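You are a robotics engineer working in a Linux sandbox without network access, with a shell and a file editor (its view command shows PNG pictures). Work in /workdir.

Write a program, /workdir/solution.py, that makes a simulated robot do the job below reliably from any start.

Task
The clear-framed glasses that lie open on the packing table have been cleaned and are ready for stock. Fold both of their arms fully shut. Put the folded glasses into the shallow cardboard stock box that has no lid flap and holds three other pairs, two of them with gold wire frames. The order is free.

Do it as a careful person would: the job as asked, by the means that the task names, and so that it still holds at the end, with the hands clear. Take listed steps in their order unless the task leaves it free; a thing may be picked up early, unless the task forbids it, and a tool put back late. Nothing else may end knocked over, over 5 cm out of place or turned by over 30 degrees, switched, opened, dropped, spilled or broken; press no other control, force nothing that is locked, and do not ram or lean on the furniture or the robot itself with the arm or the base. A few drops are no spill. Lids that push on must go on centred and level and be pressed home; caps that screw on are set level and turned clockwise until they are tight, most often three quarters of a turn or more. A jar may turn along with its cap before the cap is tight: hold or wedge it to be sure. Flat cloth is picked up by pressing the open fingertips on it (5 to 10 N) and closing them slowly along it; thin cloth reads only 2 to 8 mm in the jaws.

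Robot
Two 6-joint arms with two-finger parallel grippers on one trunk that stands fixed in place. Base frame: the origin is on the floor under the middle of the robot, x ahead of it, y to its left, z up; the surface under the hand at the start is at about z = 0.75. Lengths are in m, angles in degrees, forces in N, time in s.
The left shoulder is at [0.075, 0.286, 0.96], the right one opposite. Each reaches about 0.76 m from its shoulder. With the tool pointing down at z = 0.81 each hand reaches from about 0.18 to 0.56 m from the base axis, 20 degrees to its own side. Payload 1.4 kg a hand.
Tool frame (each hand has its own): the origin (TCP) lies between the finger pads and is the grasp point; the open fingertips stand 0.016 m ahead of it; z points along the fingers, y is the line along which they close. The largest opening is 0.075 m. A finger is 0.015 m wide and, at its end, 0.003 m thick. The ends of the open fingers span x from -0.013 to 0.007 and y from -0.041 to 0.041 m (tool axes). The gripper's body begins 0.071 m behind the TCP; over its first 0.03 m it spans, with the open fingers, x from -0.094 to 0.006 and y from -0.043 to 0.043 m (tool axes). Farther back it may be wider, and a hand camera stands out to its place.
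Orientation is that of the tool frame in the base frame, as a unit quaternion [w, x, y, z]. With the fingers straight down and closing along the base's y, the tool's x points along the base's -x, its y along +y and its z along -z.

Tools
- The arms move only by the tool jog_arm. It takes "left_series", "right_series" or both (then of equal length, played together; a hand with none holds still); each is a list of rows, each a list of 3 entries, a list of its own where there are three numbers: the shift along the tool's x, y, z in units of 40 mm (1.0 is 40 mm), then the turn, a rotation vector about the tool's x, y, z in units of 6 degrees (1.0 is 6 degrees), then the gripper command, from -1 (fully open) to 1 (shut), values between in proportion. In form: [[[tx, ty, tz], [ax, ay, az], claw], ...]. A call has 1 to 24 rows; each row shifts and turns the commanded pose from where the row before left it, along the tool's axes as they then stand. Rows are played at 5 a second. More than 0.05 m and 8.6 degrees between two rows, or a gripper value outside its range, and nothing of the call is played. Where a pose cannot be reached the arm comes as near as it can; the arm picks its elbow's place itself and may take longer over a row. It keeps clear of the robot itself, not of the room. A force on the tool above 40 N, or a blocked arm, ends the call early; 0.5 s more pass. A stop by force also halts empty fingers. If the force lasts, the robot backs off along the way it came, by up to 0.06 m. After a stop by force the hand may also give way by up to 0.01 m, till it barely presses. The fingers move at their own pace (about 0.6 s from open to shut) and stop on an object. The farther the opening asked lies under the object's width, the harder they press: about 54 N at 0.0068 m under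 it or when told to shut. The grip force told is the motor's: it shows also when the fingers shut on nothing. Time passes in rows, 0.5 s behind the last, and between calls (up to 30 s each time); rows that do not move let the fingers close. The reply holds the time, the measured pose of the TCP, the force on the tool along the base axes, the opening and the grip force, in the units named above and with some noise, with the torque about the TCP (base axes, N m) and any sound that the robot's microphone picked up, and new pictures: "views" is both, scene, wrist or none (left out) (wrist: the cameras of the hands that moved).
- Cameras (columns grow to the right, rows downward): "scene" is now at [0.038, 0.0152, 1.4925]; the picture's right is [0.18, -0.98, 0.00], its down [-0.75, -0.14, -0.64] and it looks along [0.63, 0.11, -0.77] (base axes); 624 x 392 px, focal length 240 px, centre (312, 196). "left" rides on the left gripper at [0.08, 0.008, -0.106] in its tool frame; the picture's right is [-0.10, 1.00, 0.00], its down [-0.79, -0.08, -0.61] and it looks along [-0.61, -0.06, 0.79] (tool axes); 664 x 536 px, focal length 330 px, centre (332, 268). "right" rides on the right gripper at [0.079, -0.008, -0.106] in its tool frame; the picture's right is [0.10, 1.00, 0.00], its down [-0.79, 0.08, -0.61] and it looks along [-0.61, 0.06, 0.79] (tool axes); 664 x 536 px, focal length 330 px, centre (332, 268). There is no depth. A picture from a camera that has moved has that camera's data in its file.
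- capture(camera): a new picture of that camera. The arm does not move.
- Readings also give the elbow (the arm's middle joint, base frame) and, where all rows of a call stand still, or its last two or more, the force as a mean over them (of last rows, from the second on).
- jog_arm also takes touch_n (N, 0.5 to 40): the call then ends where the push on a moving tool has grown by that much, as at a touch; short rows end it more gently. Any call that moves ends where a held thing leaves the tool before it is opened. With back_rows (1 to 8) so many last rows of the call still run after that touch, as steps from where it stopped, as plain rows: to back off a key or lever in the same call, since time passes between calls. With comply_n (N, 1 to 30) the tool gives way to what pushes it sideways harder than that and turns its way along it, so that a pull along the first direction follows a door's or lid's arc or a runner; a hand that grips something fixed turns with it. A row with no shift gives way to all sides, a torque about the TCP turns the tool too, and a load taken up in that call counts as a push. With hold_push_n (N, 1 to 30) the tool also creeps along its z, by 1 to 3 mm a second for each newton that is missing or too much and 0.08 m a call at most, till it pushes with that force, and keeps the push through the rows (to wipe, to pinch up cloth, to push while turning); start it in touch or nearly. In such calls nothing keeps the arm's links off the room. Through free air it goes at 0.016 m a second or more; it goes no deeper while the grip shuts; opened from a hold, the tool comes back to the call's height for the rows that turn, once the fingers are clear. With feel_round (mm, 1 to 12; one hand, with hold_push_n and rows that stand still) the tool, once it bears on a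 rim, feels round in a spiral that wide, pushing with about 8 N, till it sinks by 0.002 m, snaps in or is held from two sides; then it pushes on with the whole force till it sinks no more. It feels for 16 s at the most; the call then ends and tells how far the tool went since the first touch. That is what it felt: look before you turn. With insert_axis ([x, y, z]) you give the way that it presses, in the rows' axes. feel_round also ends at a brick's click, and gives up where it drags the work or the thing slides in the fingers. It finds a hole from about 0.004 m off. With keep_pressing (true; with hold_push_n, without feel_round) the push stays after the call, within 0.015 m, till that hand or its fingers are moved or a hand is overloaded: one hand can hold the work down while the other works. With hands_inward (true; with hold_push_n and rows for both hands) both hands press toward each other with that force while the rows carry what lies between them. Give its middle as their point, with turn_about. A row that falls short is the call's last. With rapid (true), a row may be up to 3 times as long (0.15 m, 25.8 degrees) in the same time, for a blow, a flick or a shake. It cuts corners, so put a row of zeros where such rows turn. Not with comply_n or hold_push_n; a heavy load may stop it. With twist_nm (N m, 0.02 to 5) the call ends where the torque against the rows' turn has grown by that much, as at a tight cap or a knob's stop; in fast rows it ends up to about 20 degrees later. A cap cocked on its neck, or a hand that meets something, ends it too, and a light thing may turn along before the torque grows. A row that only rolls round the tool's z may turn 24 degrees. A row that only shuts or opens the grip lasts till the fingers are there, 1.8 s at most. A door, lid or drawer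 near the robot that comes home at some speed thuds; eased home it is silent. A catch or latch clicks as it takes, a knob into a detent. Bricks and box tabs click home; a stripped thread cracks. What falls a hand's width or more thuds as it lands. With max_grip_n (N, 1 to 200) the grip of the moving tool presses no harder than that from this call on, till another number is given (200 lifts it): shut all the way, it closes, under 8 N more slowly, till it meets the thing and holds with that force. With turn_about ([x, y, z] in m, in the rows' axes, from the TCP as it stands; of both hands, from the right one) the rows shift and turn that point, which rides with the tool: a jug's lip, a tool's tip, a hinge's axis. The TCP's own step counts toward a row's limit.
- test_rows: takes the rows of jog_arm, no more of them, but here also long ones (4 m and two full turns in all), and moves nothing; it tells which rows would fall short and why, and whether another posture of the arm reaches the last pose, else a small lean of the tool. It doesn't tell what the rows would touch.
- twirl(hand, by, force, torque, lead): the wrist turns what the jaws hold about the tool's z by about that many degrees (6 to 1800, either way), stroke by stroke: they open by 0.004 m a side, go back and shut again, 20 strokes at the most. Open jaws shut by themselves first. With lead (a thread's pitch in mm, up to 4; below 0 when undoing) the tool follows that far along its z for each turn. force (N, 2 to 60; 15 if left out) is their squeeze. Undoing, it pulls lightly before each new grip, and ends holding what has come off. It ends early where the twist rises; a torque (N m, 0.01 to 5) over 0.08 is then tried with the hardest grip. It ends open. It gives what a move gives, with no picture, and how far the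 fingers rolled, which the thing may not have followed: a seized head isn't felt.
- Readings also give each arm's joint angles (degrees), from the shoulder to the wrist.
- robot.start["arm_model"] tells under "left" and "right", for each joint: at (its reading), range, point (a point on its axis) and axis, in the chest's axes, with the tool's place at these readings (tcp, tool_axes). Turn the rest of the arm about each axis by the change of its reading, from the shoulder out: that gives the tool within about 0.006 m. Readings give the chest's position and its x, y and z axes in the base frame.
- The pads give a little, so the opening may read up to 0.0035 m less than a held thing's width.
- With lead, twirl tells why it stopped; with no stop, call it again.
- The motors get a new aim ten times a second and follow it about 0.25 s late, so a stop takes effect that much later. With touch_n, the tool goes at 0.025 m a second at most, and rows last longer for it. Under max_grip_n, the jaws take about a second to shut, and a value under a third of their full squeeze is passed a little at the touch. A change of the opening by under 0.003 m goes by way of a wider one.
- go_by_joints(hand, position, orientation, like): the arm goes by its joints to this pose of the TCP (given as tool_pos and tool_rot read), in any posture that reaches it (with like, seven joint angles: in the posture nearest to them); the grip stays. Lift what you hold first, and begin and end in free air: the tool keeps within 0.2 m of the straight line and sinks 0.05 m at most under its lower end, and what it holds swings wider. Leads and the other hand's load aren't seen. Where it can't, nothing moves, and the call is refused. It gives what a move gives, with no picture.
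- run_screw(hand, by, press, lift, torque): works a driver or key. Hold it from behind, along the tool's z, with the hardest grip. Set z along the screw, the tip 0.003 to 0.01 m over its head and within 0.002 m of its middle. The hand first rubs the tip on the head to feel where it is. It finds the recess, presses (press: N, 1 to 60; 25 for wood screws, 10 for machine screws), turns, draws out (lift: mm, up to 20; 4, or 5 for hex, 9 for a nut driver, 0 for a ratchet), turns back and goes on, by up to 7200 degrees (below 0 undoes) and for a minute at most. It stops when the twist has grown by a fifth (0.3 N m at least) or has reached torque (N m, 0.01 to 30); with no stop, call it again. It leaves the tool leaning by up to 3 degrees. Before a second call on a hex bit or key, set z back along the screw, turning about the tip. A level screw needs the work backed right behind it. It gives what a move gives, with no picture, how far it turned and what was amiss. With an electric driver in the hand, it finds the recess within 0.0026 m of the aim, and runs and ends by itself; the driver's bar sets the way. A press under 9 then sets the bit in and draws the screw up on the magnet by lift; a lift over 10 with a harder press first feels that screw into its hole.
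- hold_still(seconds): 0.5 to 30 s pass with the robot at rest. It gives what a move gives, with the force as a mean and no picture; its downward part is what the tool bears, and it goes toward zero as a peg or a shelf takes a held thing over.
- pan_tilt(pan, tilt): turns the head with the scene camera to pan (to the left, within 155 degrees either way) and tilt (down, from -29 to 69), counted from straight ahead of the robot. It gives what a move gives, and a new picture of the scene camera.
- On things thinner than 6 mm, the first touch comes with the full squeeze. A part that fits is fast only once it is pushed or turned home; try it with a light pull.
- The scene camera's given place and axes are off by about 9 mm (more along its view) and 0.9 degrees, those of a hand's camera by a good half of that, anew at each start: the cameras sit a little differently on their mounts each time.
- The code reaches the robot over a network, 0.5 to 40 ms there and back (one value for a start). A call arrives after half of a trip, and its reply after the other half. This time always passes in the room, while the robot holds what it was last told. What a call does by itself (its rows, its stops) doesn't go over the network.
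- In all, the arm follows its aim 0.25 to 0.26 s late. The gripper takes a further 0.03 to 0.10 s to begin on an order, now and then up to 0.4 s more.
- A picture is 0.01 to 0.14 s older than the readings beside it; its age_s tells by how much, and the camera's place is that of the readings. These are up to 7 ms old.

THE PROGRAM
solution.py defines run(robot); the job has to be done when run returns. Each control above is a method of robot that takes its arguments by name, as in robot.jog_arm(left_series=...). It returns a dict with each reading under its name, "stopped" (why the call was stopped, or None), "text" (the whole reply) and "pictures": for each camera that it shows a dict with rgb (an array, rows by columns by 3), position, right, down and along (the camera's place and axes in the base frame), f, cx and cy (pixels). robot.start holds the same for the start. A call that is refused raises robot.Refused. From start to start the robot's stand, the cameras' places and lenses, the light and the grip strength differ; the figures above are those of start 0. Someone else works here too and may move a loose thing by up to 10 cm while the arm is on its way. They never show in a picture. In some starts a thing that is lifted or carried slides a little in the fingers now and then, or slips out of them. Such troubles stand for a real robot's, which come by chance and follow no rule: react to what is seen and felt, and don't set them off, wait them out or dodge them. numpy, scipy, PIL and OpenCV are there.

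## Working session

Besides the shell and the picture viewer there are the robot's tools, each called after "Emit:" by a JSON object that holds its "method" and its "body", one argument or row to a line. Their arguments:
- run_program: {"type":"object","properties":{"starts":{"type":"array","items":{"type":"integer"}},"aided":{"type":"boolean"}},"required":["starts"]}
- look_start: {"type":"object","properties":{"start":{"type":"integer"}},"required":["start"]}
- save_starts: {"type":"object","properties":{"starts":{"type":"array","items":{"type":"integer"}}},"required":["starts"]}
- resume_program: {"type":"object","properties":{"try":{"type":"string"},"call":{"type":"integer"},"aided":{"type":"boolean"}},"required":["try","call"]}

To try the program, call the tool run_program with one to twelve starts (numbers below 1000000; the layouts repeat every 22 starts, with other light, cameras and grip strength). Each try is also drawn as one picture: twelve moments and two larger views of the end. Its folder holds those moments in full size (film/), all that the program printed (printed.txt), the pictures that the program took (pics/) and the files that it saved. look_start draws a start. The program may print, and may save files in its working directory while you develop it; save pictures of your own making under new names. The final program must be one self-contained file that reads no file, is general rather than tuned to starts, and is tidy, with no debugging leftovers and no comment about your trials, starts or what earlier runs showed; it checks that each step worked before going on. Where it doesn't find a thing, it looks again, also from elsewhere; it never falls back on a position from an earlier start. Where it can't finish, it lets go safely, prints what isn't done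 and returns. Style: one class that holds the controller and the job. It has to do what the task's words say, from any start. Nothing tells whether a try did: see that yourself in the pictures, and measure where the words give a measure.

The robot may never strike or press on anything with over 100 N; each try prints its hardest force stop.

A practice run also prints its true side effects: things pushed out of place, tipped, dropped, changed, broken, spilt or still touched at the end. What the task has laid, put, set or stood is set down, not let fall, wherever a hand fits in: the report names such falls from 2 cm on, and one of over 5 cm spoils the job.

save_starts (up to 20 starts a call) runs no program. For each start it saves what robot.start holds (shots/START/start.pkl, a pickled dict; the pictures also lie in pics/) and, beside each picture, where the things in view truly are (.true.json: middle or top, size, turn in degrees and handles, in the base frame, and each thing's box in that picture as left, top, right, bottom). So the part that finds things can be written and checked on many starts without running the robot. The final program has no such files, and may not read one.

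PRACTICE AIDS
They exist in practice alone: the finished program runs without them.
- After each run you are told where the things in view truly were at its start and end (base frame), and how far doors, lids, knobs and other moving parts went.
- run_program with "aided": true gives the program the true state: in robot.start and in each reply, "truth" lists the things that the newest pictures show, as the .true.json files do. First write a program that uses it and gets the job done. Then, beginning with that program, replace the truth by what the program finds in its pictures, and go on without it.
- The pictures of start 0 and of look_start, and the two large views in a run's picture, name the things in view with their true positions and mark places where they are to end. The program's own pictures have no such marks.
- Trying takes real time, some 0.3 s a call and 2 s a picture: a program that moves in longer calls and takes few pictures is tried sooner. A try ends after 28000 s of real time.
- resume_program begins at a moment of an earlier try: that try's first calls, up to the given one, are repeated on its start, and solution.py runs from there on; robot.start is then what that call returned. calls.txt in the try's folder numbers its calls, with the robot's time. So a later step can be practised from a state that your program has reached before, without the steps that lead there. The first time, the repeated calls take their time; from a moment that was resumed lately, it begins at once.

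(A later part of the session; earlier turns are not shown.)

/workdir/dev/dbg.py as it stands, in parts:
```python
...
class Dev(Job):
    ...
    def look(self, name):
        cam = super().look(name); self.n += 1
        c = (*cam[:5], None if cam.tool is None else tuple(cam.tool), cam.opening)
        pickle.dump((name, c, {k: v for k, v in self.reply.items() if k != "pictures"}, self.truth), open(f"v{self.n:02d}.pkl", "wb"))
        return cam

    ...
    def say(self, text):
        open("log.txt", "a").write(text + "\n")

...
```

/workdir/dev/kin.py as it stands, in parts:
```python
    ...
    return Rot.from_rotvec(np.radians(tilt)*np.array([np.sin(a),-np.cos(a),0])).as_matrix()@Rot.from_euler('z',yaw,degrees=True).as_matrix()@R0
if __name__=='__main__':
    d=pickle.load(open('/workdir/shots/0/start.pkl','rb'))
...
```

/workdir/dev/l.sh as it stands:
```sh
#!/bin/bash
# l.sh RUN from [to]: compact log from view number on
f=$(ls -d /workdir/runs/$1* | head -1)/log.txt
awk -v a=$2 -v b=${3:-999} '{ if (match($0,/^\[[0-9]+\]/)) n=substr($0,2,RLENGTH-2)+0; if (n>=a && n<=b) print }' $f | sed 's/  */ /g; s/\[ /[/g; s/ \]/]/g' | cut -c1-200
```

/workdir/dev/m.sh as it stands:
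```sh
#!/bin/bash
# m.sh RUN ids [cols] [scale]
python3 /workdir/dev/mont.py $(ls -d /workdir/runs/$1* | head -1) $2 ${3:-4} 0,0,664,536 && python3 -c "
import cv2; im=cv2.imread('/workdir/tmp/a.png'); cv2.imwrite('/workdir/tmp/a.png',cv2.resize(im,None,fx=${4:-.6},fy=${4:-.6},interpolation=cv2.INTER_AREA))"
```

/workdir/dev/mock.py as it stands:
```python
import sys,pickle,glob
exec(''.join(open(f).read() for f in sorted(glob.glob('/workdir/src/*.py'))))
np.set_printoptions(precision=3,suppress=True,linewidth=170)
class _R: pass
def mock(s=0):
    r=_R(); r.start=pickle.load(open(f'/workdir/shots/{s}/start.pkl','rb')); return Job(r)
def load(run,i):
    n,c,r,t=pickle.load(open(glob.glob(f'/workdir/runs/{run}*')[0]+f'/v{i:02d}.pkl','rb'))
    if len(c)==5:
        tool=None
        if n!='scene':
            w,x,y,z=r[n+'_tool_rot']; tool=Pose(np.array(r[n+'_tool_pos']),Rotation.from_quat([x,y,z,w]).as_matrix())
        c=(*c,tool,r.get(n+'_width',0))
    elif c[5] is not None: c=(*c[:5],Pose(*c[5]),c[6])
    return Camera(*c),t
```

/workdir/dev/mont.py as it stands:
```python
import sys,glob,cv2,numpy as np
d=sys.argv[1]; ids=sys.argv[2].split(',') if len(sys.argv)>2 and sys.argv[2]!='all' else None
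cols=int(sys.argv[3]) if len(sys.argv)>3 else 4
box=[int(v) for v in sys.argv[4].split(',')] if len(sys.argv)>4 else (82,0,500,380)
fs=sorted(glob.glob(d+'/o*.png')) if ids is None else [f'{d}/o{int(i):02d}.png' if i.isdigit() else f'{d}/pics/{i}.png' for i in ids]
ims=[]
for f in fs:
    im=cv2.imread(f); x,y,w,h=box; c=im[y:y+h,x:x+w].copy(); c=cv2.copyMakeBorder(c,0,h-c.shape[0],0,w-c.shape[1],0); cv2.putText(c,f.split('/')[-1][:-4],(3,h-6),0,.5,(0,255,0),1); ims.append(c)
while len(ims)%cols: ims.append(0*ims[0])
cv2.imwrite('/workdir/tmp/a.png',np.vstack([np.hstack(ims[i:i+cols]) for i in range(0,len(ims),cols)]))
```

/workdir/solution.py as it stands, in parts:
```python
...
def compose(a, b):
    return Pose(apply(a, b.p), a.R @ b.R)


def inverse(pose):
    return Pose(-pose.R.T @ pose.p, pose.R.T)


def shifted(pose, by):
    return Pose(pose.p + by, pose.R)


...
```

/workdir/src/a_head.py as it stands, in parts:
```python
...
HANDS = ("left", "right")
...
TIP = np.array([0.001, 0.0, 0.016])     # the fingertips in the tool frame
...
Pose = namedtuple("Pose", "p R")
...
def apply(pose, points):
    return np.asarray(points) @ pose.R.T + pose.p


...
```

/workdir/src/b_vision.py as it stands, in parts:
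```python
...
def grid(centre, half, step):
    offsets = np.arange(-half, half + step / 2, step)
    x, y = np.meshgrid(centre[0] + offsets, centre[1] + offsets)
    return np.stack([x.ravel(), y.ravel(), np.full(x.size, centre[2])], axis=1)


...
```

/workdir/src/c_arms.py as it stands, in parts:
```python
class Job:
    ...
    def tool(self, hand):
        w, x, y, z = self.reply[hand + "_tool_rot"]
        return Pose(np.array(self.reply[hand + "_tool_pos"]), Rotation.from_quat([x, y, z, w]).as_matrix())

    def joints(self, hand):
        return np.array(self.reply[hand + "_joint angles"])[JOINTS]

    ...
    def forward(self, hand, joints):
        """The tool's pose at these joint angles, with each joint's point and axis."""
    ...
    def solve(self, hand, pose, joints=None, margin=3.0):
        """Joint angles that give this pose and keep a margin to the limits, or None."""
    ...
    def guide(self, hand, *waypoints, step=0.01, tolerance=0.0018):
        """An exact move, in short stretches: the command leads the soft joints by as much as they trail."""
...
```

```bash
cd /workdir && dev/l.sh 020_start1 9 | head -20; tail -8 runs/020_start1/moves.txt | cut -c1-220; dev/m.sh 020_start0 40,44,46,48,49,50 3 .75
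```

```text
[9] t43.9 right p[0.5685 -0.0849 0.7774] yaw 52.0 z[-0.08 0.07 0.99] folds[4.3 2.9] sup[1. 1. 1.] 58 | G[0.569, -0.09, 0.787] y-126.0 t85 l=5.0 r=0.6
 right p[0.4795 -0.078 0.7973] err[0.9 -0.1 0.6] [0.2 -0.2 -0.1] lead[0. 4. 8.] F[0.8, 0.3, -0.4] w0.0036 g15.9 
[10] t51.2 right p[0.4813 -0.0557 0.7727] yaw 51.5 z[0.12 -0.1 0.99] folds[2.6 4.2] sup[1. 1. 1.] 58 | G[0.483, -0.065, 0.785] y-126.0 t101 l=5.0 r=0.6
[11] t52.3 right p[0.4821 -0.056 0.7725] yaw 50.5 z[0.13 -0.11 0.99] folds[1.2 7.3] sup[0.87 1. 1.] 54 | G[0.483, -0.065, 0.785] y-126.0 t101 l=5.0 r=0.6
[12] t56.6 left p[0.4819 -0.0629 0.7813] yaw 53.4 z[0.21 -0.08 0.97] folds[0. 4.] sup[1. 0. 1.] 45 | G[0.483, -0.065, 0.785] y-126.0 t101 l=5.0 r=0.6
 left p[0.4818 0.0546 0.8424] err[1.4 -0.4 0.9] [-0.5 -0.1 0.] lead[1. -1. -2.] F[-3.3, 2.2, 1.5] w0.0 g40.2 
[13] t60.7 left p[0.4809 -0.0656 0.7795] yaw 53.8 z[0.2 -0.09 0.98] folds[0. 3.5] sup[1. 0. 1.] 47 | G[0.483, -0.065, 0.785] y-126.0 t101 l=5.0 r=0.6
 left p[0.4702 0.0548 0.7983] err[1.2 -0.5 0.2] [-0.2 -0.2 0.1] lead[-2. 1. -6.] F[3.0, -0.7, 1.3] w0.0 g40.2 
[14] t64.1 left p[0.4805 -0.0636 0.7794] yaw 53.6 z[0.19 -0.1 0.98] folds[0. 4.2] sup[1. 0. 1.] 50 | G[0.483, -0.065, 0.785] y-126.0 t101 l=5.0 r=0.6
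 left p[0.4453 -0.0001 0.7989] err[1.1 -0.9 1.4] [-0.7 -0.6 0.] lead[-16. 13. -25.] F[1.6, -1.6, 3.3] w0.0 g39.6 
[15] t73.1 right p[0.4792 -0.055 0.7752] yaw 52.3 z[0.13 -0.14 0.98] folds[11. 49.6] sup[0.91 0. 0.89] 22 | G[0.481, -0.066, 0.784] y-124.0 t100 l=5.0 r=35.1
 left p[0.4453 -0.0001 0.7988] err[-6.1 29.1 5.7] [-0.6 -0.5 -0.1] lead[-24. 43. -21.] F[2.1, -1.2, 4.1] w0.0 g40.1 
Traceback (most recent call last):
 File "solution.py", line 916, in run
 try: go(j)
 ~~^^^
 File "solution.py", line 924, in go
 j.fold(spot)
 ~~~~~~^^^^^^
 File "solution.py", line 788, in fold
n14 t66.6 left aim[0.4462 0.01   0.8036] tool[0.4425 0.0131 0.7984] d[-3.7  3.1 -5.2] rot[ 0.5  1.  -0.4] F[-2.3, 2.9, -0.5] q[ 29.3  35.  125.4 -25.5  83.2  86.2]
n14 t67.5 left aim[ 0.4479 -0.0023  0.8027] tool[ 0.447  -0.0003  0.8051] d[-0.9  2.   2.4] rot[-0.3 -0.2 -0.4] F[-2.9, 2.9, 2.2] q[ 30.8  35.4 123.9 -26.1  84.4  87.8]
n14 t68.2 left aim[ 0.4451 -0.0011  0.7951] tool[ 0.4473 -0.0029  0.8035] d[ 2.2 -1.8  8.4] rot[-0.9 -1.  -0.2] F[-2.9, 2.3, 3.3] q[ 31.1  35.9 123.3 -25.9  84.7  88.1]
n14 t69.0 left aim[0.4419 0.0025 0.789 ] tool[ 0.4475 -0.0021  0.803 ] d[ 5.6 -4.6 14. ] rot[-1.6 -1.9 -0.1] F[-1.0, 0.2, 3.8] q[ 31.   36.  123.3 -25.9  84.6  88. ]
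n14 t69.8 left aim[0.4386 0.0054 0.7835] tool[ 0.4479 -0.0028  0.802 ] d[ 9.3 -8.2 18.5] rot[-2.3 -2.9  0.1] F[-1.8, 0.8, 1.2] q[ 31.1  36.3 123.3 -26.5  84.7  88. ]
n14 t70.6 left aim[0.4349 0.009  0.7789] tool[ 0.4479 -0.0019  0.8011] d[ 13.  -10.9  22.2] rot[-2.9 -3.7  0.1] F[-1.2, 0.3, 2.9] q[ 30.9  36.3 123.4 -26.4  84.5  88. ]
n14 t71.3 left aim[0.4312 0.0117 0.7752] tool[ 0.4475 -0.0017  0.8006] d[ 16.3 -13.4  25.4] rot[-3.6 -4.5  0.3] F[2.3, -2.2, 4.1] q[ 30.9  36.4 123.4 -26.3  84.5  88. ]
n14 t72.0 left aim[0.4279 0.0142 0.772 ] tool[ 0.4453 -0.0001  0.7989] d[ 17.4 -14.3  26.9] rot[-4.2 -5.   0.3] F[1.6, -1.6, 3.3] q[ 30.8  36.4 123.8 -26.5  84.2  87.8]
```

View /workdir/tmp/a.png

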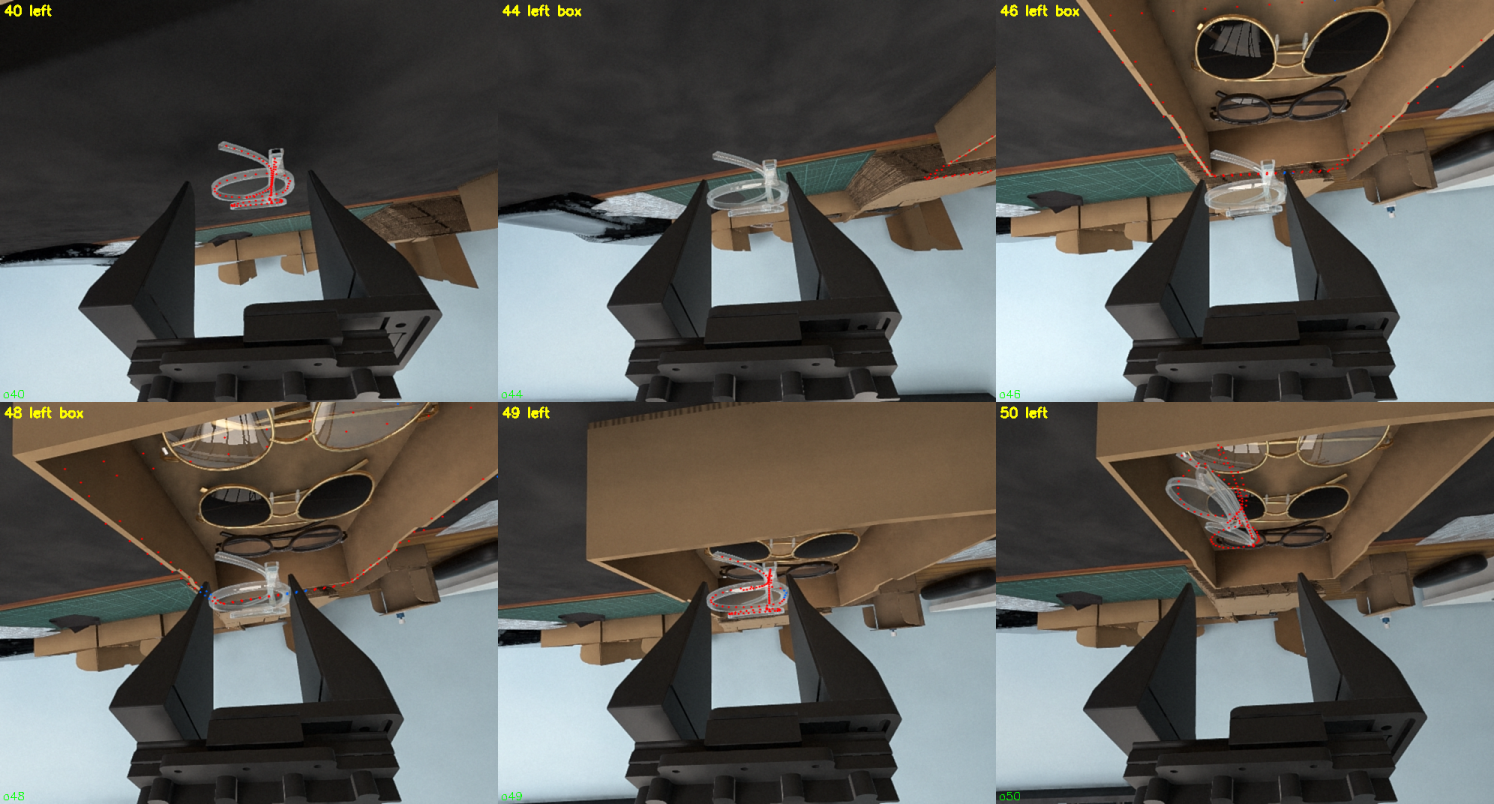

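```bash
cd /workdir
python3 - <<'E'
exec(open('/workdir/dev/mock.py').read())
j=mock(1); print(np.array(j.robot.start['arm_model']['left']['range']))
c,t=load('020_start0',48)
for x in t:
    if 'stock box' in x['name'] or 'glasses' in x['name']: print(x)
E
grep -n "64.1\|66.6\|67.5" runs/020_start1/calls.txt
cat > dev/e11.py <<'E'

def go(j):
    j.say(j.reply["text"][:900])
    h = "left"
    j.opening["left"] = 0.0; j.opening["right"] = 0.0
    a = j.aim[h]
    for d in ([0,0,-0.02], [-0.02,0,0], [0,0.02,0], [0,-0.02,0], [0.02,0,0]):
        step = compose(inverse(a), shifted(a, np.array(d)))
        r = j.robot.test_rows(left_series=[[(step.p/0.04).tolist(), [0,0,0], 1]])
        j.say(str(d) + r["text"][:500])
    j.look("scene"); j.look("left"); j.look("right")
E
cat src/*.py dev/dbg.py dev/e11.py > solution.py
```

```text
[[-148.  173.]
 [ -88.  118.]
 [   0.    0.]
 [   2.  175.]
 [ -88.   88.]
 [   2.  178.]
 [-118.  118.]]
{'name': 'clear glasses', 'centre': [0.671, 0.062, 0.834], 'size': [0.137, 0.047, 0.016], 'yaw': -44.0, 'tilt': 4, 'foot_top_z': [0.824, 0.843]}
{'name': 'left stock box', 'top': [0.694, 0.086, 0.753], 'size': [0.154, 0.238], 'yaw': -135.0}
{'name': 'gold pilot sunglasses', 'centre': [0.686, 0.094, 0.766], 'size': [0.137, 0.051, 0.016], 'yaw': -137.0, 'tilt': 5, 'foot_top_z': [0.752, 0.78]}
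{'name': 'gold wire glasses', 'centre': [0.636, 0.144, 0.766], 'size': [0.137, 0.049, 0.016], 'yaw': -133.0, 'tilt': 5, 'foot_top_z': [0.752, 0.78]}
{'name': 'left stock box', 'centre': [0.694, 0.086, 0.779], 'size': [0.166, 0.25, 0.058], 'yaw': -135.0, 'tilt': 0, 'foot_top_z': [0.75, 0.808]}
{'name': 'brown oval glasses', 'centre': [0.735, 0.045, 0.766], 'size': [0.137, 0.047, 0.016], 'yaw': -135.0, 'tilt': 5, 'foot_top_z': [0.752, 0.78]}
56:56 64.1 s hold_still
57:57 64.1 s capture
59:59 66.6 s jog_arm
60:60 67.5 s jog_arm
```

Emit:
{"method": "resume_program", "body": {
  "try": "runs/020_start1",
  "call": 61,
  "aided": true
}}

```text
start 1: the program ran to its end; ended at 72 s after 11 calls; force stops 0; side effects: clear glasses is still touched; clear glasses right is still touched; picture: runs/021_start1/film.png
truly, at the start (base frame, m): right temple arm middle [0.559, 0.003, 0.758], turned to 0.5 degrees (shut 88.0, open 0.0); left temple arm middle [0.477, -0.093, 0.757], turned to 4.0 degrees (shut 85.0, open 0.0); clear glasses middle [0.568, -0.089, 0.773], turned -130.0 degrees; left stock box top [0.694, 0.156, 0.753], turned -135.0 degrees; clear plastic bag middle [0.477, -0.458, 0.753], its own corners [[0.426, -0.358, 0.755], [0.368, -0.429, 0.751], [0.531, -0.562, 0.751], [0.589, -0.491, 0.755]], 100% lying open
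truly, at the end (base frame, m): right temple arm middle [0.456, -0.011, 0.788], turned to 37.9 degrees (shut 88.0, open 0.0); left temple arm middle [0.391, -0.073, 0.79], turned to 5.0 degrees (shut 85.0, open 0.0); clear glasses middle [0.482, -0.065, 0.785], turned -126.0 degrees; left stock box top [0.694, 0.156, 0.753], turned -135.0 degrees; gold wire glasses middle [0.636, 0.214, 0.766], turned -133.0 degrees; gold pilot sunglasses middle [0.686, 0.165, 0.766], turned -137.0 degrees; left stock box middle [0.694, 0.156, 0.779], turned -135.0 degrees; corner tab middle [0.783, -0.052, 0.804], turned to 0.0 degrees (shut 0.0, open 90.0); corner tab middle [0.785, -0.051, 0.807], turned to 5.0 degrees (shut 0.0, open 90.0); brown oval glasses middle [0.735, 0.115, 0.766], turned -135.0 degrees; left temple arm middle [0.738, 0.106, 0.755], turned to 85.0 degrees (shut 85.0, open 0.0); cutting mat middle [0.668, -0.335, 0.751], turned -135.0 degrees; box near end wall middle [0.82, -0.022, 0.803], turned to 0.0 degrees (shut 0.0, open 90.0); box near end wall middle [0.822, -0.021, 0.806], turned to 3.0 degrees (shut 0.0, open 90.0); black lens cloth middle [0.62, -0.411, 0.754], its own corners [[0.607, -0.321, 0.752], [0.628, -0.398, 0.753], [0.624, -0.494, 0.769], [0.628, -0.417, 0.753]], 73% lying open; box front wall middle [0.843, -0.129, 0.804], turned to 0.0 degrees (shut 0.0, open 90.0)
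truly, parts that move: right temple arm turns from 88 (shut) to 0 (open) degrees: 0.5 at the start, 0.5 to 37.9 on the way, 37.9 at the end; left temple arm turns from 85 (shut) to 0 (open) degrees: 4 at the start, 4 to 4 on the way, 4 at the end; right temple arm turns from 88 (shut) to 0 (open) degrees: 0.5 at the start, 0.5 to 0.5 on the way, 0.5 at the end; left temple arm turns from 85 (shut) to 0 (open) degrees: 4 at the start, 4 to 4 on the way, 4 at the end; corner tab turns from 0 (shut) to 90 (open) degrees: 0 at the start, 0 to 0 on the way, 0 at the end; corner tab turns from 0 (shut) to 90 (open) degrees: 5 at the start, 5 to 5 on the way, 5 at the end; box near end wall turns from 0 (shut) to 90 (open) degrees: 0 at the start, 0 to 0 on the way, 0 at the end; box near end wall turns from 0 (shut) to 90 (open) degrees: 3 at the start, 3 to 3 on the way, 3 at the end
```

```bash
cd /workdir && ls runs | tail -2; cat runs/021*/log.txt | cut -c1-900; python3 - <<'E'
import glob,pickle,cv2,numpy as np
d=glob.glob('/workdir/runs/021*')[0]
ims=[pickle.load(open(f'{d}/v{i:02d}.pkl','rb'))[1][0][:,:,::-1] for i in (1,2,3)]
ims[0]=cv2.resize(ims[0][60:328,150:482],(664,536),interpolation=cv2.INTER_CUBIC)
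cv2.imwrite('/workdir/tmp/a.png',cv2.resize(np.hstack(ims),None,fx=.8,fy=.8,interpolation=cv2.INTER_AREA))
E
```

```text
020_start1
021_start1
t: 68.2
left_tool_pos: [0.4473, -0.0031, 0.8035]
left_tool_rot: [0.164, -0.421, 0.815, -0.363]
left_force: [-3.5, 2.7, 3.8]
left_wrist_torque: [-0.06, -0.04, -0.05]
left_width: 0.0
left_grasp_force: 39.7
left_joint angles: [31.1, 35.9, 0.0, 123.3, -25.9, 84.7, 88.1]
left_elbow: [0.2096, 0.21, 1.1739]
right_tool_pos: [0.4788, -0.0768, 0.7983]
right_tool_rot: [0.162, -0.394, 0.888, 0.171]
right_force: [3.8, 0.6, -1.1]
right_wrist_torque: [-0.08, -0.01, -0.01]
right_width: 0.0036
right_grasp_force: 16.9
right_joint angles: [23.1, 45.2, 0.0, 84.7, 30.8, 70.3, -21.4]
right_elbow: [0.251, -0.2189, 1.146]
left joints allow a turn about the tool's z of: [210.0, -20.0]
chest position: [0.0001, 0.0, 0.96]
chest axes: [[1.0, 0.0, 0.0], [0.0, 1.0, 0.0], [0.0, 0.0, 1.0]]
head pan, tilt: [0.0, 53.9]
[0, 0, -0.02]every row is in reach
[-0.02, 0, 0]every row is in reach
[0, 0.02, 0]every row is in reach
[0, -0.02, 0]every row is in reach
[0.02, 0, 0]every row is in reach
```

View /workdir/tmp/a.png

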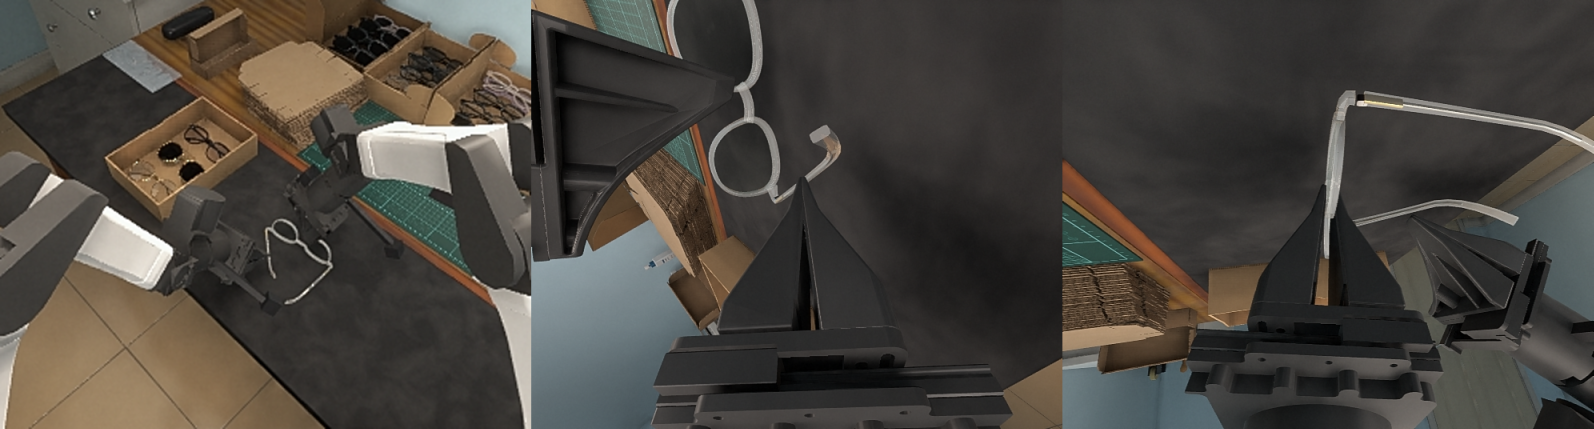

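```bash
cd /workdir && grep "^n1[34] " runs/020_start1/moves.txt | head -8 | cut -c1-220; echo;  grep "^n14 " runs/020_start0/moves.txt | head -8 | cut -c1-220; dev/l.sh 020_start0 12 27 | cut -c1-170; python3 - <<'E'
import glob,pickle,cv2,numpy as np
d=glob.glob('/workdir/runs/021*')[0]
a=pickle.load(open(f'{d}/v02.pkl','rb'))[1][0][:,:,::-1][130:300,240:440]
b=pickle.load(open(f'{d}/v03.pkl','rb'))[1][0][:,:,::-1][200:370,320:520]
c=cv2.imread('/workdir/runs/020_start1/o14.png')[130:300,240:440]
e=cv2.imread('/workdir/runs/020_start1/o15.png')[200:370,320:520]
im=np.hstack([c,a,b,e]); im=(255*(im/255.)**0.6).astype(np.uint8)
cv2.imwrite('/workdir/tmp/a.png',cv2.resize(im,None,fx=2,fy=2,interpolation=cv2.INTER_CUBIC))
E
```

```text
n13 t62.1 left aim[0.4735 0.0546 0.8126] tool[0.4756 0.0541 0.8182] d[ 2.1 -0.5  5.6] rot[-0.4 -0.  -0.2] F[0.0, 1.1, 1.8] q[ 21.2  33.1 121.3 -18.3  77.2  81.4]
n13 t63.0 left aim[0.4669 0.0558 0.7925] tool[0.4702 0.0548 0.7983] d[ 3.3 -1.   5.8] rot[-0.7 -0.2 -0. ] F[3.0, -0.7, 1.3] q[ 21.5  35.9 123.7 -24.2  77.9  81.5]
n14 t65.4 left aim[0.4496 0.0376 0.7937] tool[0.4481 0.0392 0.7885] d[-1.5  1.6 -5.2] rot[ 0.3  0.9 -0. ] F[2.8, -1.1, -2.6] q[ 25.3  35.8 126.3 -25.7  80.8  83.5]
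n14 t66.6 left aim[0.4462 0.01   0.8036] tool[0.4425 0.0131 0.7984] d[-3.7  3.1 -5.2] rot[ 0.5  1.  -0.4] F[-2.3, 2.9, -0.5] q[ 29.3  35.  125.4 -25.5  83.2  86.2]
n14 t67.5 left aim[ 0.4479 -0.0023  0.8027] tool[ 0.447  -0.0003  0.8051] d[-0.9  2.   2.4] rot[-0.3 -0.2 -0.4] F[-2.9, 2.9, 2.2] q[ 30.8  35.4 123.9 -26.1  84.4  87.8]
n14 t68.2 left aim[ 0.4451 -0.0011  0.7951] tool[ 0.4473 -0.0029  0.8035] d[ 2.2 -1.8  8.4] rot[-0.9 -1.  -0.2] F[-2.9, 2.3, 3.3] q[ 31.1  35.9 123.3 -25.9  84.7  88.1]
n14 t69.0 left aim[0.4419 0.0025 0.789 ] tool[ 0.4475 -0.0021  0.803 ] d[ 5.6 -4.6 14. ] rot[-1.6 -1.9 -0.1] F[-1.0, 0.2, 3.8] q[ 31.   36.  123.3 -25.9  84.6  88. ]
n14 t69.8 left aim[0.4386 0.0054 0.7835] tool[ 0.4479 -0.0028  0.802 ] d[ 9.3 -8.2 18.5] rot[-2.3 -2.9  0.1] F[-1.8, 0.8, 1.2] q[ 31.1  36.3 123.3 -26.5  84.7  88. ]

n14 t62.5 left aim[0.4427 0.0284 0.7958] tool[0.4447 0.029  0.7976] d[2.  0.6 1.8] rot[ 0.  -0.1 -0.1] F[1.8, -1.6, -1.0] q[ 25.6  35.3 126.2 -27.6  77.4  78.1]
n14 t63.6 left aim[0.4314 0.0044 0.7977] tool[0.4301 0.007  0.7956] d[-1.3  2.6 -2.1] rot[ 0.6  0.6 -0.1] F[-0.9, 2.8, 0.0] q[ 29.8  35.3 126.6 -27.8  80.6  81.1]
n14 t64.5 left aim[ 0.4326 -0.01    0.8002] tool[ 0.4295 -0.0056  0.7988] d[-3.1  4.4 -1.4] rot[ 0.7  0.7 -0.1] F[-2.7, 2.8, 2.5] q[ 31.6  35.6 125.8 -28.2  82.   82.5]
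n14 t65.3 left aim[ 0.4343 -0.0118  0.7996] tool[ 0.4343 -0.0097  0.8026] d[0.  2.1 3. ] rot[ 0.1 -0.2  0. ] F[-1.2, 0.2, 3.3] q[ 31.7  35.9 124.9 -28.8  82.   82.6]
n14 t66.0 left aim[ 0.4312 -0.0095  0.7951] tool[ 0.4336 -0.0089  0.8002] d[2.4 0.6 5.1] rot[-0.3 -0.7  0. ] F[-2.3, 2.3, 4.3] q[ 31.7  36.2 124.9 -28.7  82.   82.7]
n14 t66.7 left aim[ 0.4288 -0.008   0.793 ] tool[ 0.4329 -0.0091  0.7999] d[ 4.1 -1.1  6.9] rot[-0.5 -1.   0.1] F[0.7, 0.8, -0.3] q[ 31.8  36.1 124.9 -28.5  82.   82.7]
n14 t67.5 left aim[ 0.4272 -0.0064  0.7913] tool[ 0.4318 -0.0064  0.797 ] d[ 4.6 -0.   5.7] rot[-0.3 -0.9  0.4] F[-0.9, 0.2, 4.4] q[ 31.6  36.2 125.2 -28.3  82.2  82.7]
[12] t54.7 left p[0.4632 -0.0762 0.78] yaw 48.8 z[0.13 -0.13 0.98] folds[5.5 5.2] sup[1. 0. 1.] 52 | G[0.469, -0.078, 0.789] y-131.0 t99 l=5.0 r=4.5
 left p[0.4686 0.0404 0.8461] err[0.5 0.2 1.3] [-0.2 -0.2 0.1] lead[1. -2. -1.] F[-2.6, 1.8, 1.4] w0.0 g39.4 
[13] t57.8 left p[0.462 -0.078 0.7803] yaw 48.7 z[0.13 -0.13 0.98] folds[5.5 5.3] sup[1. 0. 1.] 54 | G[0.469, -0.078, 0.789] y-131.0 t99 l=5.0 r=4.5
 left p[0.461 0.0441 0.8015] err[-0.1 -0.1 0.2] [-0. 0.2 0.2] lead[-2. -0. -6.] F[0.6, 1.5, 2.2] w0.0 g39.0 
[14] t61.1 left p[0.4612 -0.0753 0.781] yaw 47.3 z[0.13 -0.12 0.98] folds[5.5 7.2] sup[1. 0. 1.] 52 | G[0.469, -0.078, 0.789] y-131.0 t99 l=5.0 r=4.5
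 left p[0.4318 -0.0064 0.797] err[0.6 1. -1.1] [0.2 0.1 0.4] lead[-4. 1. -7.] F[-0.9, 0.2, 4.4] w0.0 g39.3 
[15] t68.5 right p[0.4638 -0.0736 0.7747] yaw 48.4 z[0.11 -0.15 0.98] folds[4. 40.5] sup[1. 1. 1.] 58 | G[0.469, -0.078, 0.789] y-131.0 t99 l=5.0 r=39.9
 left p[0.4376 -0.0439 0.7912] err[0.1 -0.8 -1.6] [0.2 0.1 0.1] lead[4. -6. 3.] F[0.8, -0.4, -2.0] w0.0 g39.1 
[16] t74.0 right p[0.4639 -0.0729 0.775] yaw 48.7 z[0.12 -0.16 0.98] folds[3.9 66.5] sup[1. 1. 1.] 58 | G[0.47, -0.077, 0.789] y-131.0 t99 l=5.0 r=65.7
 left p[0.4493 -0.0602 0.789] err[-0.3 0.9 0.1] [0.1 -0. -0.1] lead[4. -5. 5.] F[-4.9, 4.8, 3.5] w0.0 g39.6 
[17] t76.3 right p[0.464 -0.0732 0.7741] yaw 49.7 z[0.12 -0.13 0.98] folds[5.4 82.4] sup[1. 1. 1.] 45 | G[0.47, -0.077, 0.79] y-131.0 t99 l=5.0 r=82.5
 left p[0.4556 -0.0667 0.7878] err[-0.7 0.8 0.6] [-0.2 0.1 0.] lead[4. -6. 5.] F[-2.6, 3.1, 4.1] w0.0 g38.4 
[18] t78.5 right p[0.4662 -0.0749 0.7736] yaw 49.1 z[0.11 -0.12 0.99] folds[5. 87.8] sup[1. 1. 1.] 44 | G[0.472, -0.079, 0.789] y-132.0 t98 l=5.0 r=87.7
[19] t81.8 right p[0.466 -0.0742 0.7737] yaw 48.2 z[0.13 -0.13 0.98] folds[3.5 88.1] sup[1. 1. 1.] 45 | G[0.472, -0.079, 0.79] y-131.0 t98 l=5.0 r=87.7
[20] t83.0 right p[0.4662 -0.0742 0.7735] yaw 48.0 z[0.13 -0.13 0.98] folds[3.2 88.] sup[1. 1. 1.] 45 | G[0.472, -0.078, 0.79] y-131.0 t98 l=5.0 r=87.7
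[21] t89.5 left p[0.4669 -0.0761 0.7761] yaw 48.2 z[0.1 -0.13 0.99] folds[5.1 89.6] sup[0.74 1. 1.] 51 | G[0.471, -0.078, 0.79] y-131.0 t98 l=4.9 r=87.7
 left p[0.3475 -0.0987 0.8353] err[-0.1 0.3 0.1] [0.1 -0.1 -0.3] lead[3. -1. -1.] F[-2.5, 3.8, 2.6] w0.0 g38.5 
[22] t92.8 left p[0.4685 -0.0726 0.777] yaw 48.8 z[0.1 -0.13 0.99] folds[5.3 89.4] sup[0.85 1. 1.] 54 | G[0.471, -0.078, 0.79] y-131.0 t98 l=4.9 r=87.7
 left p[0.3453 -0.0899 0.7913] err[0.3 1.1 -0.5] [0.5 -0.1 0.1] lead[1. 2. -6.] F[-1.5, -0.3, 3.3] w0.0 g39.4 
[23] t96.0 left p[0.4679 -0.0708 0.777] yaw 49.3 z[0.1 -0.11 0.99] folds[5.7 89.8] sup[0.85 1. 1.] 51 | G[0.471, -0.078, 0.79] y-131.0 t98 l=4.9 r=87.7
 left p[0.3972 -0.0504 0.793] err[0.7 -1.7 1.5] [-0.2 -0.1 -0.2] lead[1. 1. -4.] F[0.5, -0.8, 2.2] w0.0 g39.3 
[24] t102.8 right p[0.4655 -0.0737 0.7745] yaw 49.0 z[0.09 -0.15 0.99] folds[41.4 88.] sup[1. 1. 0.69] 49 | G[0.471, -0.078, 0.79] y-131.0 t98 l=41.8 r=87.7
 left p[0.4325 -0.0499 0.7863] err[0.6 0.7 -1.3] [0.3 0.4 -0.1] lead[2. -2. -1.] F[-0.9, 0.7, 1.3] w0.0 g38.2 
[25] t106.7 right p[0.4655 -0.0742 0.7737] yaw 47.9 z[0.09 -0.14 0.99] folds[63. 87.4] sup[1. 1. 0.71] 49 | G[0.471, -0.078, 0.79] y-131.0 t98 l=64.5 r=87.7
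 left p[0.4506 -0.06 0.7839] err[-1.3 0.5 -0.5] [-0.2 -0.1 0.2] lead[2. -3. 0.] F[-3.6, 1.8, 2.3] w0.0 g39.6 
[26] t109.0 right p[0.4645 -0.0743 0.773] yaw 47.9 z[0.11 -0.15 0.98] folds[79.2 87.8] sup[1. 1. 1.] 45 | G[0.471, -0.078, 0.791] y-131.0 t98 l=81.0 r=87.7
 left p[0.4588 -0.0657 0.7815] err[-0.5 1. -1.4] [0.5 0.4 0.] lead[5. -5. 4.] F[-0.1, -1.1, 0.7] w0.0 g39.4 
[27] t113.0 right p[0.4668 -0.0764 0.7729] yaw 47.2 z[0.1 -0.14 0.99] folds[83. 87.1] sup[1. 1. 0.79] 40 | G[0.473, -0.08, 0.79] y-132.0 t98 l=85.0 r=87.7
```

View /workdir/tmp/a.png

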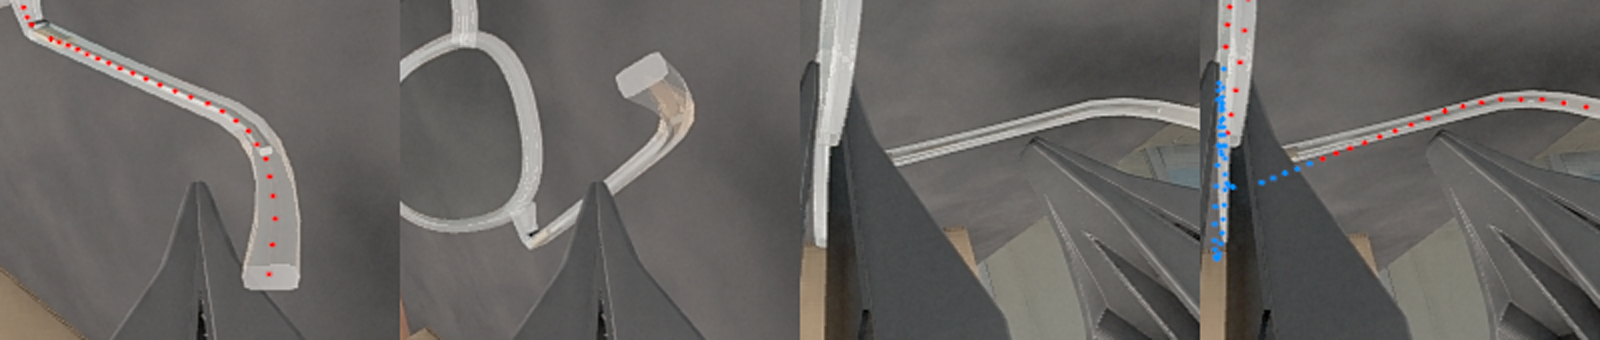

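```bash
cd /workdir && python3 - <<'E'
exec(open('/workdir/dev/mock.py').read())
j=mock(1)
for i in (13,14,15):
    n,c,r,t=pickle.load(open(f'runs/020_start1/v{i:02d}.pkl','rb')); j.reply=r
    print(i,r['left_force'],r['left_wrist_torque'],r['right_force'],r['right_wrist_torque'],j.joints('left'))
T=j.tool('left')
aim=Pose(np.array([0.4279,0.0142,0.772]), Rotation.from_rotvec(np.radians([4.2,5,-.3])).as_matrix()@T.R)
print(j.solve('left',aim,j.joints('left')), j.joints('left'))
print(T.R, T.p)
for name,p in dict(tip=TIP,rail1=[0,.05,-.071],rail2=[0,-.05,-.071],rail3=[-.09,.05,-.08],rail4=[-.09,-.05,-.08],cam=[.085,0,-.11],wrist=[0,0,-.18]).items(): print(name,apply(T,np.array(p)))
print([x for x in t if x['name']=='clear glasses' or 'temple' in x['name'] and x['now']<60])
E
ls runs/020_start1/film; python3 -c "
import cv2,glob
f=sorted(glob.glob('/workdir/runs/020_start1/film/*'))[-1]; im=cv2.imread(f); print(im.shape)"
```

```text
13 [-4.0, 2.2, 1.4] [-0.04, -0.05, -0.01] [2.5, 0.6, -0.3] [-0.03, -0.02, 0.0] [ 20.3  30.2 119.3 -13.9  75.5  81.4]
14 [1.1, 0.6, 1.4] [-0.03, 0.1, -0.03] [2.4, 1.2, -1.4] [-0.05, 0.0, -0.04] [ 21.5  36.  123.7 -24.2  77.9  81.5]
15 [2.1, -1.2, 4.1] [-0.04, -0.06, 0.04] [2.3, 1.5, -1.7] [-0.07, -0.07, 0.0] [ 30.8  36.4 123.8 -26.5  84.2  87.8]
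[ 30.506  37.564 124.419 -21.646  84.554  86.642] [ 30.8  36.4 123.8 -26.5  84.2  87.8]
[[-0.595 -0.572  0.565]
 [-0.803  0.385 -0.455]
 [ 0.042 -0.724 -0.688]] [ 0.445 -0.     0.799]
tip [ 0.454 -0.008  0.788]
rail1 [0.377 0.051 0.811]
rail2 [0.434 0.013 0.884]
rail3 [0.425 0.128 0.814]
rail4 [0.482 0.089 0.886]
cam [ 0.333 -0.018  0.878]
wrist [0.344 0.082 0.923]
[{'name': 'right temple arm', 'centre': [0.452, -0.01, 0.784], 'moves': 'turns', 'axis': [0.15, -0.08, 0.99], 'pivot': [0.512, -0.007, 0.77], 'now': 35.1, 'shut_open': [88.0, 0.0]}, {'name': 'left temple arm', 'centre': [0.39, -0.078, 0.788], 'moves': 'turns', 'axis': [-0.15, 0.08, -0.99], 'pivot': [0.435, -0.117, 0.772], 'now': 5.0, 'shut_open': [85.0, 0.0]}, {'name': 'clear glasses', 'centre': [0.481, -0.066, 0.784], 'size': [0.137, 0.047, 0.016], 'yaw': -124.0, 'tilt': 100, 'foot_top_z': [0.759, 0.809]}]
00_0s.png
01_6s.png
02_11s.png
03_23s.png
04_28s.png
05_34s.png
06_45s.png
07_51s.png
08_57s.png
09_62s.png
10_73s.png
11_73s.png
(400, 640, 3)
```

View /workdir/runs/020_start1/o15.png

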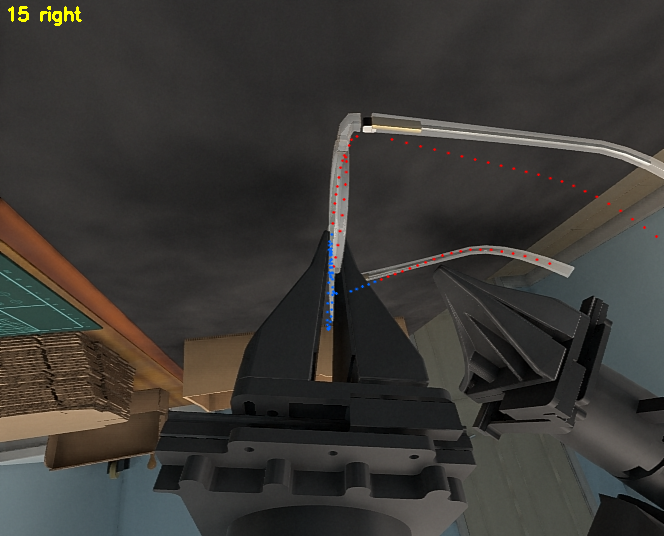

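```bash
cd /workdir && cat > dev/lag.py <<'E'
exec(open('/workdir/dev/mock.py').read())
import re
def data(run,start):
    j=mock(start); out={'left':[], 'right':[]}
    for l in open(glob.glob(f'/workdir/runs/{run}')[0]+'/moves.txt'):
        h=l.split()[2]; t=float(l.split()[1][1:])
        v={k:np.array(x.replace(',',' ').split(),float) for k,x in re.findall(r'(\w+)\[([^\]]*)\]',l)}
        T=j.forward(h,v['q'])[0]
        aim=Pose(T.p-1e-3*v['d'], Rotation.from_rotvec(-np.radians(v['rot'])).as_matrix()@T.R)
        qc=j.solve(h,aim,v['q'],0)
        if qc is not None: out[h].append((t,qc,v['q']))
    return out
if __name__=='__main__':
    import matplotlib; matplotlib.use('Agg'); import matplotlib.pyplot as plt
    runs=[('019_start1',1),('019_start17',17),('020_start0',0)]
    fig,ax=plt.subplots(3,6,figsize=(17,8))
    for r,(run,s) in enumerate(runs):
        d=data(run,s)
        for h,c in (('left','r'),('right','b')):
            P=[(b[1]-a[2],b[2]-a[2],b[1]-b[2]) for a,b in zip(d[h],d[h][1:]) if b[0]-a[0]<2.6]
            if not P: continue
            P=np.array(P)
            for k in range(6): ax[r,k].plot(np.clip(P[:,1,k],-4,4),P[:,2,k],c+'.',ms=3); ax[r,k].set_ylim(-2.5,2.5); ax[r,k].grid(True)
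    plt.tight_layout(); plt.savefig('/workdir/tmp/a.png',dpi=80)
E
python3 dev/lag.py
```

```text
Traceback (most recent call last):
  File "/workdir/dev/lag.py", line 14, in <module>
    import matplotlib; matplotlib.use('Agg'); import matplotlib.pyplot as plt
    ^^^^^^^^^^^^^^^^^
ModuleNotFoundError: No module named 'matplotlib'
```

View /workdir/tmp/a.png

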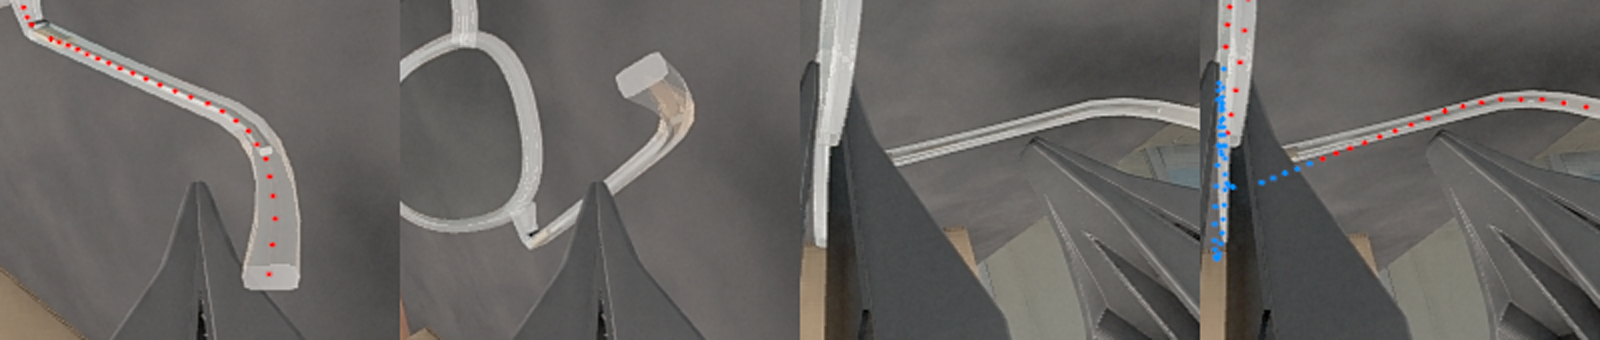

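```bash
cd /workdir && python3 - <<'E'
s=open('dev/lag.py').read()
s=s[:s.index("if __name__")]+'''if __name__=='__main__':
    for run,s in [('019_start1',1),('019_start17',17),('020_start0',0),('020_start1',1)]:
        d=data(run,s)
        for h in HANDS:
            P=np.array([(b[1]-a[1],b[2]-a[2],b[1]-b[2]) for a,b in zip(d[h],d[h][1:]) if b[0]-a[0]<2.6])
            if len(P)<10: continue
            print(run,h,len(P))
            for name,f in (('moved+',lambda m:m>.35),('moved-',lambda m:m<-.35),('still ',lambda m:abs(m)<.15)):
                print('  ',name,' '.join(f"{np.median(x):+.2f}~{np.std(x):.2f}({len(x):3d})" if len(x) else ' '*15 for x in (P[f(P[:,1,k]),2,k] for k in range(6))))
'''
open('dev/lag.py','w').write(s)
E
python3 dev/lag.py
```

```text
019_start1 right 228
   moved+ +0.25~0.08(  9) +1.02~0.25( 34) -0.10~0.57( 58) +0.22~0.42( 40) +0.29~0.18(  7) +0.32~0.15(  9)
   moved- -0.22~0.10(  9) -0.74~0.58( 27) -0.48~0.54( 41) -0.18~0.42( 74) -0.15~0.16(  8) -0.19~0.12( 14)
   still  -0.13~0.14(169) -0.08~0.53(150) -0.46~0.35( 94) +0.13~0.36( 76) -0.14~0.21(195) -0.12~0.22(182)
019_start17 right 188
   moved+ +0.22~0.09( 11) +0.92~0.32( 32) -0.19~0.58( 63) +0.16~0.41( 44) +0.13~0.17(  9) +0.26~0.16( 10)
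   moved- -0.28~0.10( 11) -0.69~0.44( 29) -0.38~0.60( 37) -0.04~0.47( 68) -0.24~0.22(  6) -0.33~0.18( 10)
   still  -0.11~0.15(140) +0.17~0.57(106) -0.33~0.34( 57) -0.10~0.34( 50) -0.08~0.24(147) -0.11~0.19(142)
020_start0 left 56
   moved+ +0.24~0.03(  9) +0.66~0.13( 30) +0.31~0.37( 16) -0.44~0.53( 20) +0.11~0.16( 10) +0.44~0.13( 11)
   moved- -0.21~0.10( 13) -0.98~0.21(  5) -0.53~0.27( 27) -0.65~0.41( 21) -0.49~0.17( 13) -0.21~0.17( 17)
   still  -0.06~0.17( 28) +0.46~0.49( 16) -0.32~0.28( 11) -0.28~0.65(  6) -0.07~0.22( 23) +0.10~0.34( 20)
020_start0 right 33
   moved+ +0.12~0.09(  5) +0.64~0.09(  7) +0.22~0.28( 21) -0.26~0.16(  2)                 +0.22~0.17(  6)
   moved- -0.15~0.05(  4) -0.87~0.20( 13) -0.15~0.26(  2) -0.32~0.31( 24) -0.21~0.23( 12) -0.07~0.12( 10)
   still  -0.06~0.07( 14) +0.57~0.24(  9) -0.32~0.26(  7) -0.03~0.22(  5) -0.06~0.21( 17) +0.14~0.24( 12)
020_start1 left 14
   moved+ +0.19~0.12(  6) +0.54~0.15(  6) +0.61~0.18(  4) +0.38~0.00(  1) +0.52~0.25(  7) +0.37~0.18(  5)
   moved-                 -0.27~0.00(  1) -0.47~0.15(  5) -0.33~1.02(  6)                                
   still  -0.23~0.22(  5) +1.19~0.71(  6) +0.36~0.44(  5) +1.96~1.21(  4) +0.24~0.21(  4) -0.25~0.34(  7)
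020_start1 right 13
   moved+ +0.22~0.06(  2) +0.40~0.06(  2) +0.55~0.25(  8) +0.07~0.23(  2) +0.32~0.02(  2) +0.13~0.03(  2)
   moved- -0.26~0.00(  1) -1.19~0.10(  5) -0.25~0.10(  2) -0.65~0.35(  7) -0.56~0.13(  4)                
   still  +0.08~0.09(  7) +0.64~0.14(  5) +0.20~0.00(  1) -0.57~0.07(  2) -0.21~0.16(  5) -0.12~0.19( 10)
```

```bash
cd /workdir
python3 - <<'E'
exec(open('/workdir/dev/mock.py').read())
ims=[]
for i in (46,48,49,50):
    c,t=load('020_start0',i); im=c.rgb[:330,:,::-1].copy(); im=np.clip(im*1.4,0,255).astype(np.uint8); ims.append(im)
    print(i,c.p,c.f,c.centre)
cv2.imwrite('tmp/a.png',cv2.resize(np.vstack([np.hstack(ims[:2]),np.hstack(ims[2:])]),None,fx=1.3,fy=1.3,interpolation=cv2.INTER_CUBIC))
E
```

```text
46 [0.559 0.171 0.887] 330.1 [331.5 267.5]
48 [0.552 0.193 0.864] 330.1 [331.5 267.5]
49 [0.533 0.22  0.843] 330.1 [331.5 267.5]
50 [0.53  0.22  0.887] 330.1 [331.5 267.5]
```

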